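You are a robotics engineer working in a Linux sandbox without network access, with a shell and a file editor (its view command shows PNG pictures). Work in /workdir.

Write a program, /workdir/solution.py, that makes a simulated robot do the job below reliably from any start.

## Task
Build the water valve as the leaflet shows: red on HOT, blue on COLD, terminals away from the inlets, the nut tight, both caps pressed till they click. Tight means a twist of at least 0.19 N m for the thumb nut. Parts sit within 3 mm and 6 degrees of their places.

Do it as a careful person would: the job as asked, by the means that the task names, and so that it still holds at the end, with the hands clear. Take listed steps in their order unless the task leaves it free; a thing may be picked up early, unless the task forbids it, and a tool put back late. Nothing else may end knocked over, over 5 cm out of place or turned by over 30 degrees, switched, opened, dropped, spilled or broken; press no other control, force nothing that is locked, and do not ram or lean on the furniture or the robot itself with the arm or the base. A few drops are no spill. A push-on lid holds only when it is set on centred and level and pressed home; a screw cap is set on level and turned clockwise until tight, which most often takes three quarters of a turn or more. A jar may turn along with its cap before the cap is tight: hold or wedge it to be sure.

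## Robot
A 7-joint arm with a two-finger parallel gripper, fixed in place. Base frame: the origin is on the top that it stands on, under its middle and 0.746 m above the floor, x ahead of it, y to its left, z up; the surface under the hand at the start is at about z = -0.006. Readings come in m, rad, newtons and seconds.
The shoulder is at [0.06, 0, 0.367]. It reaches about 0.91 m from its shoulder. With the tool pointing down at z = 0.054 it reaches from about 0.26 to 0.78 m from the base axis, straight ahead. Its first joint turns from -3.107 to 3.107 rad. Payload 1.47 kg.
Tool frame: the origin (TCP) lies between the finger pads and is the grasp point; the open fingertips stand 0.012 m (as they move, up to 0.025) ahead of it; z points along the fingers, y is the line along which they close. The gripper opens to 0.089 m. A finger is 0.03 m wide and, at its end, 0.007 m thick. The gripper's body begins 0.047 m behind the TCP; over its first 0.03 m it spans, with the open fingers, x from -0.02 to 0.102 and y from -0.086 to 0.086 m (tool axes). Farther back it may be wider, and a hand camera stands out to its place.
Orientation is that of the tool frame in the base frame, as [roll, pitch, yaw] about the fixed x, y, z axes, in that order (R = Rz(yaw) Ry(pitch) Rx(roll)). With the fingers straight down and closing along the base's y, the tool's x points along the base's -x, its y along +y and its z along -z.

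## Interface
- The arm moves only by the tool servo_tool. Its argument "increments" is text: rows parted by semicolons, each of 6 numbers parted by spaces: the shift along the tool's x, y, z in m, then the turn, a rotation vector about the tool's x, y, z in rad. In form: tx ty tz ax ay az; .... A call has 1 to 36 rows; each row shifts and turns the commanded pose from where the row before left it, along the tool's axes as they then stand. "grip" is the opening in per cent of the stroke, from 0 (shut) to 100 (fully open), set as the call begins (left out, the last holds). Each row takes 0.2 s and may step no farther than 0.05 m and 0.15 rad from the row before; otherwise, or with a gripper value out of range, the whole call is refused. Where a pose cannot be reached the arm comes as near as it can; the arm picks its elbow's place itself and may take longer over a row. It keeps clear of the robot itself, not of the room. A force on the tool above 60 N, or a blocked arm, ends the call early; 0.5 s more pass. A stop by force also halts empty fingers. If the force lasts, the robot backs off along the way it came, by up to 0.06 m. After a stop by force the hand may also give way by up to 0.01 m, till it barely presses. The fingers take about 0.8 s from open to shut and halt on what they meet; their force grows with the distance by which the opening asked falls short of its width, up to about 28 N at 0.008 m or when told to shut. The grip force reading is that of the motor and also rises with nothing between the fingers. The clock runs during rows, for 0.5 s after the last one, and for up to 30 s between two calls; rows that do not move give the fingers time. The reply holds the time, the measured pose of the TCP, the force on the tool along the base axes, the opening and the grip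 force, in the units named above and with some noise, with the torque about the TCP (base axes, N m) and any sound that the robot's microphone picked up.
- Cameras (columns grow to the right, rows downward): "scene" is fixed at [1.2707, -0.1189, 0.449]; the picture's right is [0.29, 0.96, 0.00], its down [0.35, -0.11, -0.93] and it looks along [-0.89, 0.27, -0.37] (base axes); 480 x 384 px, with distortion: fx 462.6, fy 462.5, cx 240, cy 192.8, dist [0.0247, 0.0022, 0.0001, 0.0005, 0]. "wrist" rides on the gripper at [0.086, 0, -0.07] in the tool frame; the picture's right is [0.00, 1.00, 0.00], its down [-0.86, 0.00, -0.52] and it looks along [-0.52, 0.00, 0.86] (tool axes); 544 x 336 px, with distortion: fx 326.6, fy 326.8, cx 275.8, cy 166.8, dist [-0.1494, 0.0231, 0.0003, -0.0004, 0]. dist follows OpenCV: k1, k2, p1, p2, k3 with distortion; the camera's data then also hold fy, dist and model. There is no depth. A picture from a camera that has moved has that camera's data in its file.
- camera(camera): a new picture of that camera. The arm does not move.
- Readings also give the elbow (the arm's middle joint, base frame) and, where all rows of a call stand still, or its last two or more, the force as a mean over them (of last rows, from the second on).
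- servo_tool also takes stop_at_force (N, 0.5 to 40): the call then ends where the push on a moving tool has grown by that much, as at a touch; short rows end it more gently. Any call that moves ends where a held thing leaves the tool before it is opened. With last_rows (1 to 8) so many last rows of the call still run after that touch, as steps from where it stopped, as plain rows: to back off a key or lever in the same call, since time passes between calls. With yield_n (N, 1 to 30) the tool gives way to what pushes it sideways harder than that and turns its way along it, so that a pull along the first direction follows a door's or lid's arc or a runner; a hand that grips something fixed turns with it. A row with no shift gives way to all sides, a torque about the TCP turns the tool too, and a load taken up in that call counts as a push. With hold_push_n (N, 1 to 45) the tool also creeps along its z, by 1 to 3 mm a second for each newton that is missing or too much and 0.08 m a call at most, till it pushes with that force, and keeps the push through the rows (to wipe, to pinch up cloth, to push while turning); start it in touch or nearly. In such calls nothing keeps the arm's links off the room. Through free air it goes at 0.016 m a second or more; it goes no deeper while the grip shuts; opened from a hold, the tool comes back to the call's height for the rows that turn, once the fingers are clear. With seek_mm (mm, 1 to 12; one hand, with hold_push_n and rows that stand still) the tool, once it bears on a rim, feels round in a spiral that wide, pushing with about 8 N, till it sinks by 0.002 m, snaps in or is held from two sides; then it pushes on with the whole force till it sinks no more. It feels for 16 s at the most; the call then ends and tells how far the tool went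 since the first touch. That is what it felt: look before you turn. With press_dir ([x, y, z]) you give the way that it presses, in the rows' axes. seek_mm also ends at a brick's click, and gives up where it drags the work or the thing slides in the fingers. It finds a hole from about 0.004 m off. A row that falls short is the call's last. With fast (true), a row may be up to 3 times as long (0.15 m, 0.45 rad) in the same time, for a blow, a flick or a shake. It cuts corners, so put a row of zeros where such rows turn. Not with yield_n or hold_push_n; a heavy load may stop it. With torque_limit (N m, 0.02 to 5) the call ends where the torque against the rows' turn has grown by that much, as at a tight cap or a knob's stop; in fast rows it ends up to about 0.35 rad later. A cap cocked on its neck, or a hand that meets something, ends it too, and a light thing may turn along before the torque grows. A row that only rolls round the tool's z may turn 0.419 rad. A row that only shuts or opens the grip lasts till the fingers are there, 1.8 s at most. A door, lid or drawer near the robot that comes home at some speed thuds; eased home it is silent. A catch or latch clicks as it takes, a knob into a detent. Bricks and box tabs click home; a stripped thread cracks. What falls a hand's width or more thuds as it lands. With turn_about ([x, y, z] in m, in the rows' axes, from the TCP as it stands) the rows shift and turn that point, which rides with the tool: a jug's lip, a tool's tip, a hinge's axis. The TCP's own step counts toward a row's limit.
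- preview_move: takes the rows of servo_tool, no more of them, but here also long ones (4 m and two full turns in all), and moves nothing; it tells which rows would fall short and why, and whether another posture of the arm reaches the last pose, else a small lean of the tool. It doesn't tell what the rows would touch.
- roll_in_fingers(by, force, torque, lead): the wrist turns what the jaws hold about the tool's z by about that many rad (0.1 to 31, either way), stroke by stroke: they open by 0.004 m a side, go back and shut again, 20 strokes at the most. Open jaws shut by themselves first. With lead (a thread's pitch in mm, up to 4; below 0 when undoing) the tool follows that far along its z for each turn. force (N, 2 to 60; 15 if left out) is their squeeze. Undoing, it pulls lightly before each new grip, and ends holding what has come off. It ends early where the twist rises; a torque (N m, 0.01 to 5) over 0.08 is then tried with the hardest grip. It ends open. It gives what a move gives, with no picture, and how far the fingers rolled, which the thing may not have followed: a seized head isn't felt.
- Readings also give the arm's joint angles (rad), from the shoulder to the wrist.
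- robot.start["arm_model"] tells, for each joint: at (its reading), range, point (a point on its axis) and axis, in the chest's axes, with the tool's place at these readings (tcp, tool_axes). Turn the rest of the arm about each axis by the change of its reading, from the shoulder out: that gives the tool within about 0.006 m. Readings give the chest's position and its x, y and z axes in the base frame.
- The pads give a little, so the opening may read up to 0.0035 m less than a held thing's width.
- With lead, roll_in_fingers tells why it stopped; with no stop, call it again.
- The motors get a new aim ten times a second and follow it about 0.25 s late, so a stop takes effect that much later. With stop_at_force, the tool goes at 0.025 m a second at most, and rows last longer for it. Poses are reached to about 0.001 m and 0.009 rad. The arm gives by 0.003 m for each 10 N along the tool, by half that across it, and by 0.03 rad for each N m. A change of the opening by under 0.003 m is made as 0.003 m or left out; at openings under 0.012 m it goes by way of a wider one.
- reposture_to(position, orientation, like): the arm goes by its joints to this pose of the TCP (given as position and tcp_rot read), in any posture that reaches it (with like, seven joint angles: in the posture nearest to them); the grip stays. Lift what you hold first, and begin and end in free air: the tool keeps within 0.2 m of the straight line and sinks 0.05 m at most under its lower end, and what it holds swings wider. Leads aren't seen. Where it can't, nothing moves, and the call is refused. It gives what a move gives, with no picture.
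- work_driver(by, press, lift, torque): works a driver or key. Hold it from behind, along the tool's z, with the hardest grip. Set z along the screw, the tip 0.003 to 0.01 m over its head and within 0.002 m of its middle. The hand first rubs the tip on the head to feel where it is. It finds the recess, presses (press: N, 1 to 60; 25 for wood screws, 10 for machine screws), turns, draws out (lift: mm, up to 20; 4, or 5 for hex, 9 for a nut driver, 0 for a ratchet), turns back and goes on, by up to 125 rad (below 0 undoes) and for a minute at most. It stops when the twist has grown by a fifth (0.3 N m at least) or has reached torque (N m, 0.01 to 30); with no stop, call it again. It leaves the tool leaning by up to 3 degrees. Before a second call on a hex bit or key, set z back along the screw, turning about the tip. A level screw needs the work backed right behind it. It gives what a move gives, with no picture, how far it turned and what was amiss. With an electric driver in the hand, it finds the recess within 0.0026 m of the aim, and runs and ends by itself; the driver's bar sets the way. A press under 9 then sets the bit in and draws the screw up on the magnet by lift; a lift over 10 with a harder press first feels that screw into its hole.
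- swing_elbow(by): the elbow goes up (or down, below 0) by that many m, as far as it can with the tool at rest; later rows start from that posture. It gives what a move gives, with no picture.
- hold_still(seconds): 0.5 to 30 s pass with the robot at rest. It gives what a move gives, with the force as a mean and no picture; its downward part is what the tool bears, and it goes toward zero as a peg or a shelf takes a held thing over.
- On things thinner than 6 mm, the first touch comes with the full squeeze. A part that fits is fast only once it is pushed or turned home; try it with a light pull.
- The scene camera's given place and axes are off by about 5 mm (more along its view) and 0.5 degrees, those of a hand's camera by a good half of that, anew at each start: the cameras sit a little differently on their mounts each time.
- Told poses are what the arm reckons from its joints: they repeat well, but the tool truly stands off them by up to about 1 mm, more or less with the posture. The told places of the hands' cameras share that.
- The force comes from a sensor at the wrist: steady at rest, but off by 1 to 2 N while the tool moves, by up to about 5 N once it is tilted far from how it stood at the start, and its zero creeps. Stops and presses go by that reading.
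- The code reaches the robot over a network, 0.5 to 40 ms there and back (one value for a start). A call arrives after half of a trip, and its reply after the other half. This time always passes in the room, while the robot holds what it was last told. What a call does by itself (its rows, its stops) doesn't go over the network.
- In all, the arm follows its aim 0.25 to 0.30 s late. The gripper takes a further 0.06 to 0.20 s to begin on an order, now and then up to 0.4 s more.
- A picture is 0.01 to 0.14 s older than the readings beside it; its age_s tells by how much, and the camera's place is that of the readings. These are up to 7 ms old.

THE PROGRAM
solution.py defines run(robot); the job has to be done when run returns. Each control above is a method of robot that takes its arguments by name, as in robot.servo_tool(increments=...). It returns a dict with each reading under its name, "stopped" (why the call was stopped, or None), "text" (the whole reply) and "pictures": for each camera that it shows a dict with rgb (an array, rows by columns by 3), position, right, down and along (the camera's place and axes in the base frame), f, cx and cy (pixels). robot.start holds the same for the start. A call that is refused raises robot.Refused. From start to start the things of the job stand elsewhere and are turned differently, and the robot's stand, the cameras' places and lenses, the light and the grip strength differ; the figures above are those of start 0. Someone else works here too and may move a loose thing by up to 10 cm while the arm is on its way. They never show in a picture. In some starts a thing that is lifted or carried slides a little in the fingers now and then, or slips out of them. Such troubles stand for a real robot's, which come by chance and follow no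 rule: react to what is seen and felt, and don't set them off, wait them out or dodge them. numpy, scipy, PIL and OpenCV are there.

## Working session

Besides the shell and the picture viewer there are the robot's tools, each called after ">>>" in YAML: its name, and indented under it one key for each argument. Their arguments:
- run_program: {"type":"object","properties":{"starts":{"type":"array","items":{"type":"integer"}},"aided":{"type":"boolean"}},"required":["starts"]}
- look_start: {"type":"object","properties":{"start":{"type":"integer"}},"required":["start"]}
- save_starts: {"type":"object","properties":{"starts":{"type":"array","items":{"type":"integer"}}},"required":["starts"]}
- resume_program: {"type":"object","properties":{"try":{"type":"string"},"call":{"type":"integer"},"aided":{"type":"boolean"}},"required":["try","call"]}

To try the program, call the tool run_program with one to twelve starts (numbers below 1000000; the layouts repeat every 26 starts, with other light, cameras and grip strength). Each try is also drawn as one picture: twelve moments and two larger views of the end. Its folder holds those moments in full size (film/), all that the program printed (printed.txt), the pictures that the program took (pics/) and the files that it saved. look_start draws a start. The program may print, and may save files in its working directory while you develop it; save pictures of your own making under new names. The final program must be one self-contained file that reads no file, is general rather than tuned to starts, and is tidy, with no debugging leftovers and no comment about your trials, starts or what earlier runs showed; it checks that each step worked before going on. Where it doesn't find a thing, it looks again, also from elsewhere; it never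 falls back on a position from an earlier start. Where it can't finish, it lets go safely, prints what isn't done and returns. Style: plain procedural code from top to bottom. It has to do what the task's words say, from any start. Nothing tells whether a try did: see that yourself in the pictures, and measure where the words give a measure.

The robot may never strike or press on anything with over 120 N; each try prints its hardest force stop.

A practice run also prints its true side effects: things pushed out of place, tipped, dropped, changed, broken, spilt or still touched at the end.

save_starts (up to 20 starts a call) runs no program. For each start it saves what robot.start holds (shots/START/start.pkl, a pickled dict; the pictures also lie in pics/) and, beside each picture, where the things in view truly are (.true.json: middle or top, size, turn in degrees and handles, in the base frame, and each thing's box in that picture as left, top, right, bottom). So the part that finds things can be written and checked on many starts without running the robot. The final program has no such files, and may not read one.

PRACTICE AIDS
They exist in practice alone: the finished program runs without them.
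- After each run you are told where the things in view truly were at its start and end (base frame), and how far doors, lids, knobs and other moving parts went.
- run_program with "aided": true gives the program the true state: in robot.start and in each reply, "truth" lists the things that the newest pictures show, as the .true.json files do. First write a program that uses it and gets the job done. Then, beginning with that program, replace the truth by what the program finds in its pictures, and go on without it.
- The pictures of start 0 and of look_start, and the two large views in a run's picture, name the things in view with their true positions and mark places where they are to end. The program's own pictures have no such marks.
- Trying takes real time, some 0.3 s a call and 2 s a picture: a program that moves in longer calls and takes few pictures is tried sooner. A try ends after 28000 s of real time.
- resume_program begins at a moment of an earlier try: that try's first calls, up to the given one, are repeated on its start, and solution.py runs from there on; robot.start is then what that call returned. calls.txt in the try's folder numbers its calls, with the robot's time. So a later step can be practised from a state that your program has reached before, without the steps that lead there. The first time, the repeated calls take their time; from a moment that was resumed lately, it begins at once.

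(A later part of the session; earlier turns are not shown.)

View /tmp/m.png

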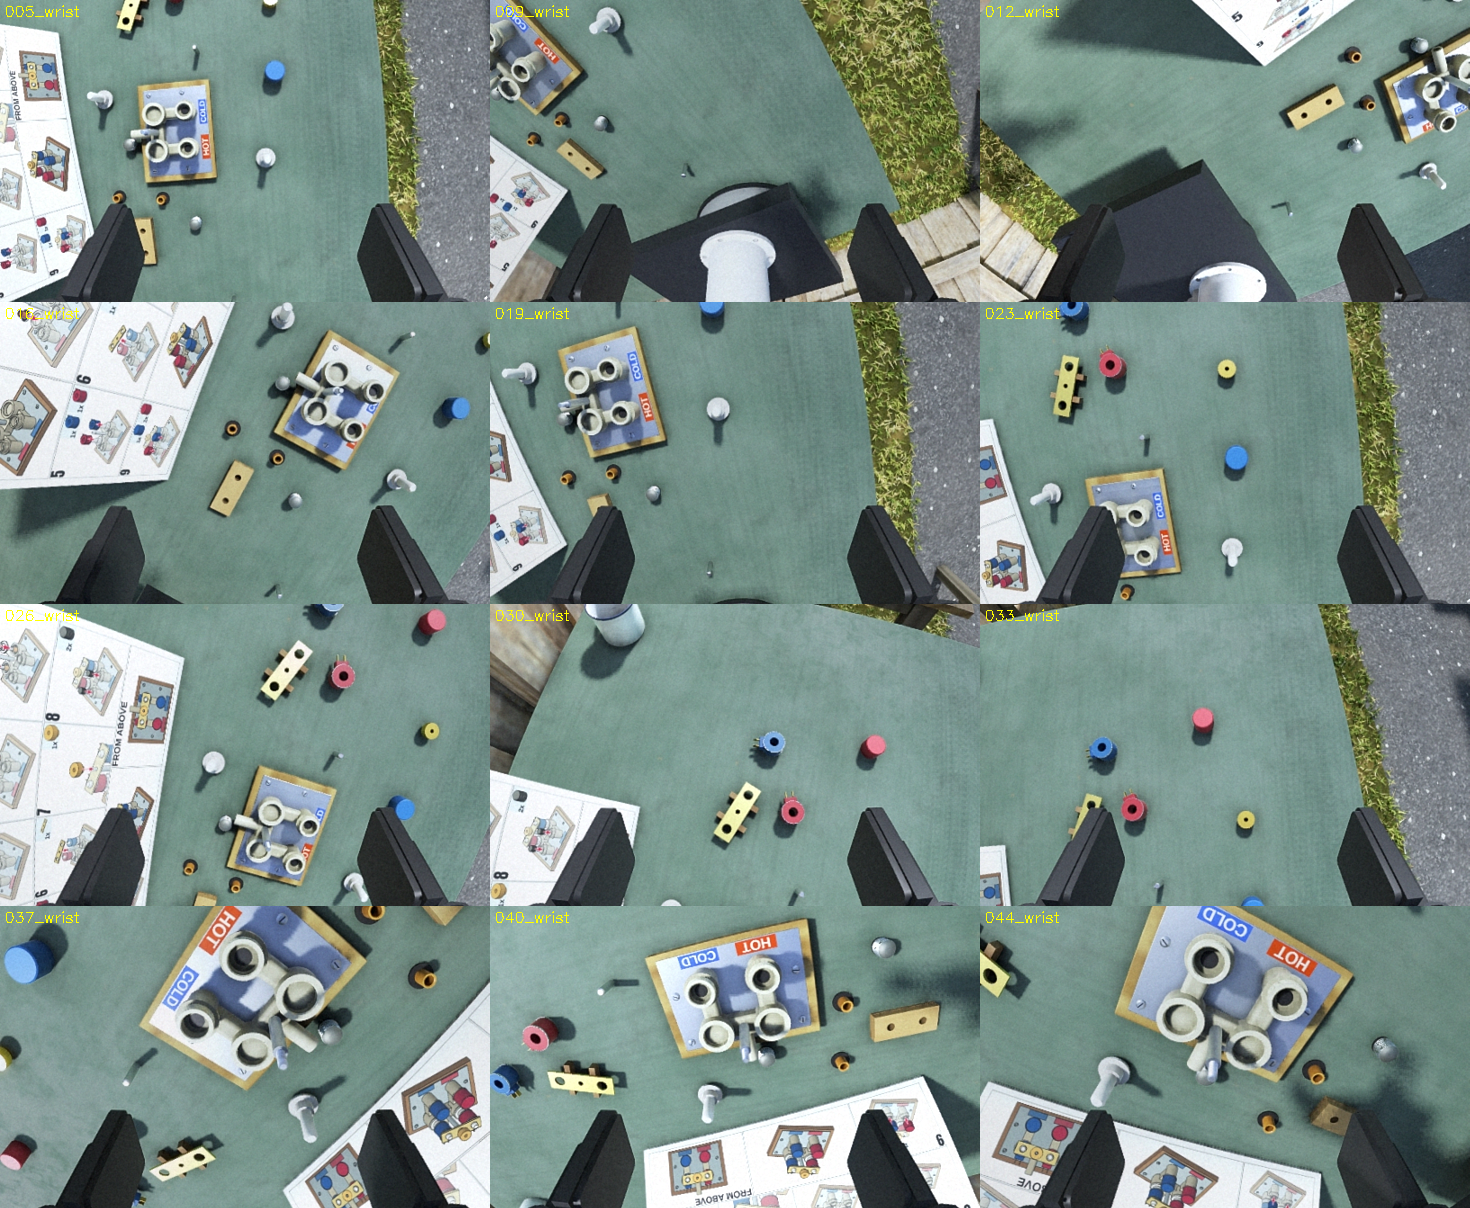

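```bash
cd /workdir; cat runs/012_start104/printed.txt | head -30; cat dev/e5.py | tail -60; cat runs/008_start0/printed.txt | cut -c1-330 | tail -70
```

```text
real 108 cpu 18
def cm(p,R=None,pad=0,step=0.04,**k):
    p0,R0=S['cmd'];R=R0 if R is None else R;p=np.array(p,float)
    r=servo(rows_to(p0,R0,p,R,step)+[np.zeros(6)]*pad,**k)
    if r['stopped'] and "row's line" in r['stopped']:
        d=(p-p0)/np.linalg.norm(p-p0);S['cmd']=(p0+d*((pose(r)[0]-p0)@d),R)
    else: S['cmd']=pose(r) if r['stopped'] else (p,R)
    return r
KN={'stopped','text','time_s','position','tcp_rot','contact_force','torque','width','grasp_force','joint angles','elbow',"joints allow a turn about the tool's z of",'chest position','chest axes','truth','pictures'}
def show(tag,r,ref):
    print('  ',tag,((np.array(r['position'])-ref)*1000).round(1),'F',r['contact_force'],'w',r['width'],r['grasp_force'],(r['stopped'] or '')[:170],{k:v for k,v in r.items() if k not in KN})
def run(robot):
    S['robot']=robot;S['r']=robot.start
    T=-0.006;V=np.array([0.4724,0.2046,0])
    rp([0.4,0.1,0.33],np.pi)
    D=np.radians
    jobs=[('dia',(0.1886,0.2947),None,9,13,(-29,0),36,44),('dia',(0.486,0.316),None,9,13,(29,0),36,44),
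      ('plu',(0.5756,0.0845),None,17,8,(-29,0),39,53),('plu',(0.281,0.072),None,17,8,(29,0),39,53),
      ('tube',(0.3351,0.0276),None,36,13,(-29,0),39,71),('tube',(0.328,0.154),None,36,13,(29,0),39,71),
      ('sol',(0.383+0.0075*np.sin(D(160)),0.289-0.0075*np.cos(D(160))),D(160+180),22,32,(-29,0),57.7,94),('sol',(0.4213,0.0259),D(-159.5+180+35),22,32,(29,0),57.7,94),
      ('yoke',(0.6267,0.2469),D(162.7),0.5,26,(0,0),83.7,101),('nut',(0.6394,0.1665),None,9,25,(0,0),86.7,101),
      ('scr',(0.4824,0.0576),None,11.5,19,(-29,-52),50,60),('scr',(0.147,0.229),None,11.5,19,(29,-52),50,60),
      ('cap',(0.5925,0.0335),None,8,32,(-29,-52),50,72)]
    for i,(n,c,h,g,w,t,seat,entry) in enumerate(jobs):
        print('==',n)
        if i==11: continue
        hh=azim(c)+np.pi if h is None else h
        z=T+(g+(12 if n=='yoke' else 0))/1000+0.025
        p=np.array([*c,0.17]);rp(p,hh);S['cmd']=(p,down(hh))
        cm([*c,z+0.04],grip=(w+12)/0.89,pad=1)
        r=cm([*c,z],step=0.01,stop_at_force=4);show('down',r,[*c,z]);snap(n+'0')
        r=cm(S['cmd'][0],grip=0,pad=4);show('shut',r,[*c,z]);snap(n+'1')
        off=down(hh).T@(np.array([*c,z])-r['position']);off[1]=0
        r=cm(p);show('up',r,p)
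        ho=np.pi+(D(35) if i==7 else 0)
        q=V+[t[0]/1000,t[1]/1000,T+(seat+g)/1000+0.025]-down(ho)@off
        p=np.array([q[0],q[1],0.18]);rp(p,ho);S['cmd']=(p,down(ho))
        r=cm(q+[0,0,(entry-seat+4)/1000],pad=1);show('hover',r,q);snap(n+'2')
        r=cm(q-[0,0,0.003],step=0.002,stop_at_force=5);show('in',r,q)
        if n=='nut':
            snap('nut3')
            for j in range(4):
                r=robot.roll_in_fingers(by=31,force=25,torque=0.25,lead=1.0);S['r']=r;show('roll',r,q);print(r['text']);snap('nut4')
                if 'twist' in r['text'] or 'torque limit' in r['text']:break
            S['cmd']=pose(r)
        elif n=='cap':
            r=cm(q-[0,0,0.015],step=0.001,stop_at_force=40);show('press',r,q)
        elif r['position'][2]-q[2]>0.002:
            r=servo([np.zeros(6)]*3,hold_push_n=8,seek_mm=2);show('seek',r,q);print(r['text']);S['cmd']=pose(r)
        r=cm(S['cmd'][0],grip=(w+7)/0.89,pad=3);show('open',r,q)
        cm([*S['cmd'][0][:2],0.17]);r=snap(n+'5')
        print([(t['name'],t['centre'],t['yaw'],t['tilt'],t['foot_top_z']) for t in r['truth'] if np.linalg.norm(np.array(t['centre'])[:2]-q[:2])<0.02])
    dump()
   roll [ 0.7 -0.3  2.7] F [-0.2, -0.1, -0.2] w 0.0375 0.0  {'mean force': [-0.27, -0.1, -0.13], 'fingers rolled': 18.675, 'strokes': 7}
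time_s: 251.1
position: [0.473, 0.2043, 0.1175]
tcp_rot: [3.129, 0.0, -2.979]
contact_force: [-0.2, -0.1, -0.2]
mean force: [-0.27, -0.1, -0.13]
torque: [0.04, -0.03, 0.02]
width: 0.0375
grasp_force: 0.0
joint angles: [1.103, 0.433, -0.625, 2.264, 0.494, 0.572, 3.077]
elbow: [0.1599, 0.1301, 0.615]
chest position: [-0.0, 0.0, 0.367]
chest axes: [[1.0, 0.0, 0.0], [0.0, 1.0, 0.0], [0.0, 0.0, 1.0]]
fingers rolled: 18.675
strokes: 7
   roll [-0.2 -0.1  1.1] F [0.0, -0.2, -0.1] w 0.0375 0.0  {'mean force': [-0.08, -0.19, -0.04], 'fingers rolled': 15.708, 'strokes': 6}
time_s: 312.2
position: [0.4721, 0.2045, 0.1159]
tcp_rot: [-3.138, -0.003, -2.986]
contact_force: [0.0, -0.2, -0.1]
mean force: [-0.08, -0.19, -0.04]
torque: [0.05, 0.0, 0.01]
width: 0.0375
grasp_force: 0.0
joint angles: [1.19, 0.469, -0.709, 2.253, 0.548, 0.597, 3.058]
elbow: [0.1541, 0.144, 0.6099]
chest position: [-0.0, 0.0, 0.367]
chest axes: [[1.0, 0.0, 0.0], [0.0, 1.0, 0.0], [0.0, 0.0, 1.0]]
fingers rolled: 15.708
strokes: 6
   roll [0.3 0.2 1.3] F [0.1, -0.2, 0.2] w 0.0375 0.1 the twist at the wrist rose to the torque asked for {'mean force': [0.09, -0.12, 0.18], 'fingers rolled': 3.63, 'strokes': 4}
time_s: 346.6
position: [0.4726, 0.2048, 0.1161]
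tcp_rot: [3.132, 0.0, 0.126]
contact_force: [0.1, -0.2, 0.2]
mean force: [0.09, -0.12, 0.18]
torque: [0.05, 0.01, 0.01]
width: 0.0375
grasp_force: 0.1
joint angles: [0.524, 0.353, -0.059, 2.279, 0.024, 0.513, 0.319]
elbow: [0.192, 0.0729, 0.624]
chest position: [-0.0, 0.0, 0.367]
chest axes: [[1.0, 0.0, 0.0], [0.0, 1.0, 0.0], [0.0, 0.0, 1.0]]
fingers rolled: 3.63
strokes: 4
stopped: the twist at the wrist rose to the torque asked for
   open [0.3 0.1 1.2] F [0.2, -0.3, 0.0] w 0.0324 0.1  {'mean force': [0.15, -0.24, 0.14]}
[('yoke plate', [0.473, 0.205, 0.079], 0.0, 0, [0.078, 0.081]), ('thumb nut', [0.473, 0.205, 0.089], 52.0, 0, [0.081, 0.098])]
== scr
rp [0.4824 0.0576 0.17  ] 3.28 0.0 err [-0.3  0.8  0.1] [ 0.0006 -0.004   0.0005] None t 351.0 q [0.159, 0.126, -0.021, 2.396, 0.003, 0.623, 0.0] dq 0.023 real 1.2
   down [0.2 0.1 0. ] F [0.2, -0.4, 0.1] w 0.0324 0.0  {}
   shut [ 0.1  0.  -0.1] F [0.3, -0.4, 0.0] w 0.0181 27.9  {'mean force': [0.26, -0.42, 0.17]}
   up [-0.1 -0.3 -0.5] F [0.3, -0.5, -0.3] w 0.0181 28.1  {}
rp [0.4435 0.1526 0.18  ] 3.14 0.0 err [ 0.4 -1.3  0.3] [-0.0006  0.004  -0.004 ] None t 361.1 q [0.293, 0.061, 0.082, 2.443, -0.01, 0.634, 0.38] dq 0.086 real 1.9
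   hover [ 0.4 -0.4 14.5] F [0.3, -0.7, 0.0] w 0.0181 27.6  {}
   in [0.7 0.  0.1] F [0.2, -0.1, 0.3] w 0.0181 28.3 stopped in row 9: the force on the tool changed by as much as was asked; the commanded pose now lies on the row's line, as far along as the tool got {'stopped in row 9': "the force on the tool changed by as much as was asked; the commanded pose now lies on the row's line, as f
   open [0.7 0.  0.1] F [0.2, 0.0, 0.0] w 0.0259 0.1  {'mean force': [0.16, -0.11, -0.02]}
[('inlet screen', [0.444, 0.153, 0.055], -43.0, 0, [0.044, 0.067])]
== scr
== cap
rp [0.5925 0.0335 0.17  ] 3.2 0.0 err [ 0.1 -0.7  0.4] [-0.0016 -0.003   0.0018] None t 369.7 q [0.068, 0.419, -0.007, 1.967, 0.002, 0.759, 0.0] dq 0.007 real 0.9
   down [0.2 0.3 0.2] F [0.6, -1.0, 0.1] w 0.044 0.2  {}
   shut [ 0.   0.3 -0. ] F [0.2, -0.9, 0.2] w 0.0316 27.6  {'mean force': [0.3, -0.85, 0.19]}
   up [-0.3 -0.3  0.4] F [0.0, -0.6, -0.4] w 0.0316 27.6  {}
rp [0.4434 0.1526 0.18  ] 3.14 0.0 err [-0.4 -0.1  0.4] [ 0.0016 -0.002   0.002 ] None t 378.0 q [0.283, 0.061, 0.096, 2.443, -0.007, 0.639, 0.386] dq 0.096 real 1.8
   hover [ 0.3 -0.1 26.5] F [0.2, -0.6, -0.2] w 0.0316 27.6  {}
   in [ 0.2  0.  -0. ] F [-0.3, -0.2, -1.0] w 0.0316 28.2 stopped in row 15: the force on the tool changed by as much as was asked; the commanded pose now lies on the row's line, as far along as the tool got {'heard': 'snap', 'stopped in row 15': "the force on the tool changed by as much as was asked; the commanded pose now lies
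   press [ 0.6  0.1 -1.4] F [-12.3, -5.1, 31.3] w 0.0316 27.9  {}
   open [ 0.6  0.1 -1.4] F [0.2, -0.1, 0.2] w 0.0389 0.0  {'mean force': [-0.01, -0.16, 0.31]}
[('inlet screen', [0.444, 0.153, 0.055], -43.0, 0, [0.044, 0.067]), ('red dust cap', [0.444, 0.153, 0.057], -168.0, 0, [0.044, 0.07])]
```

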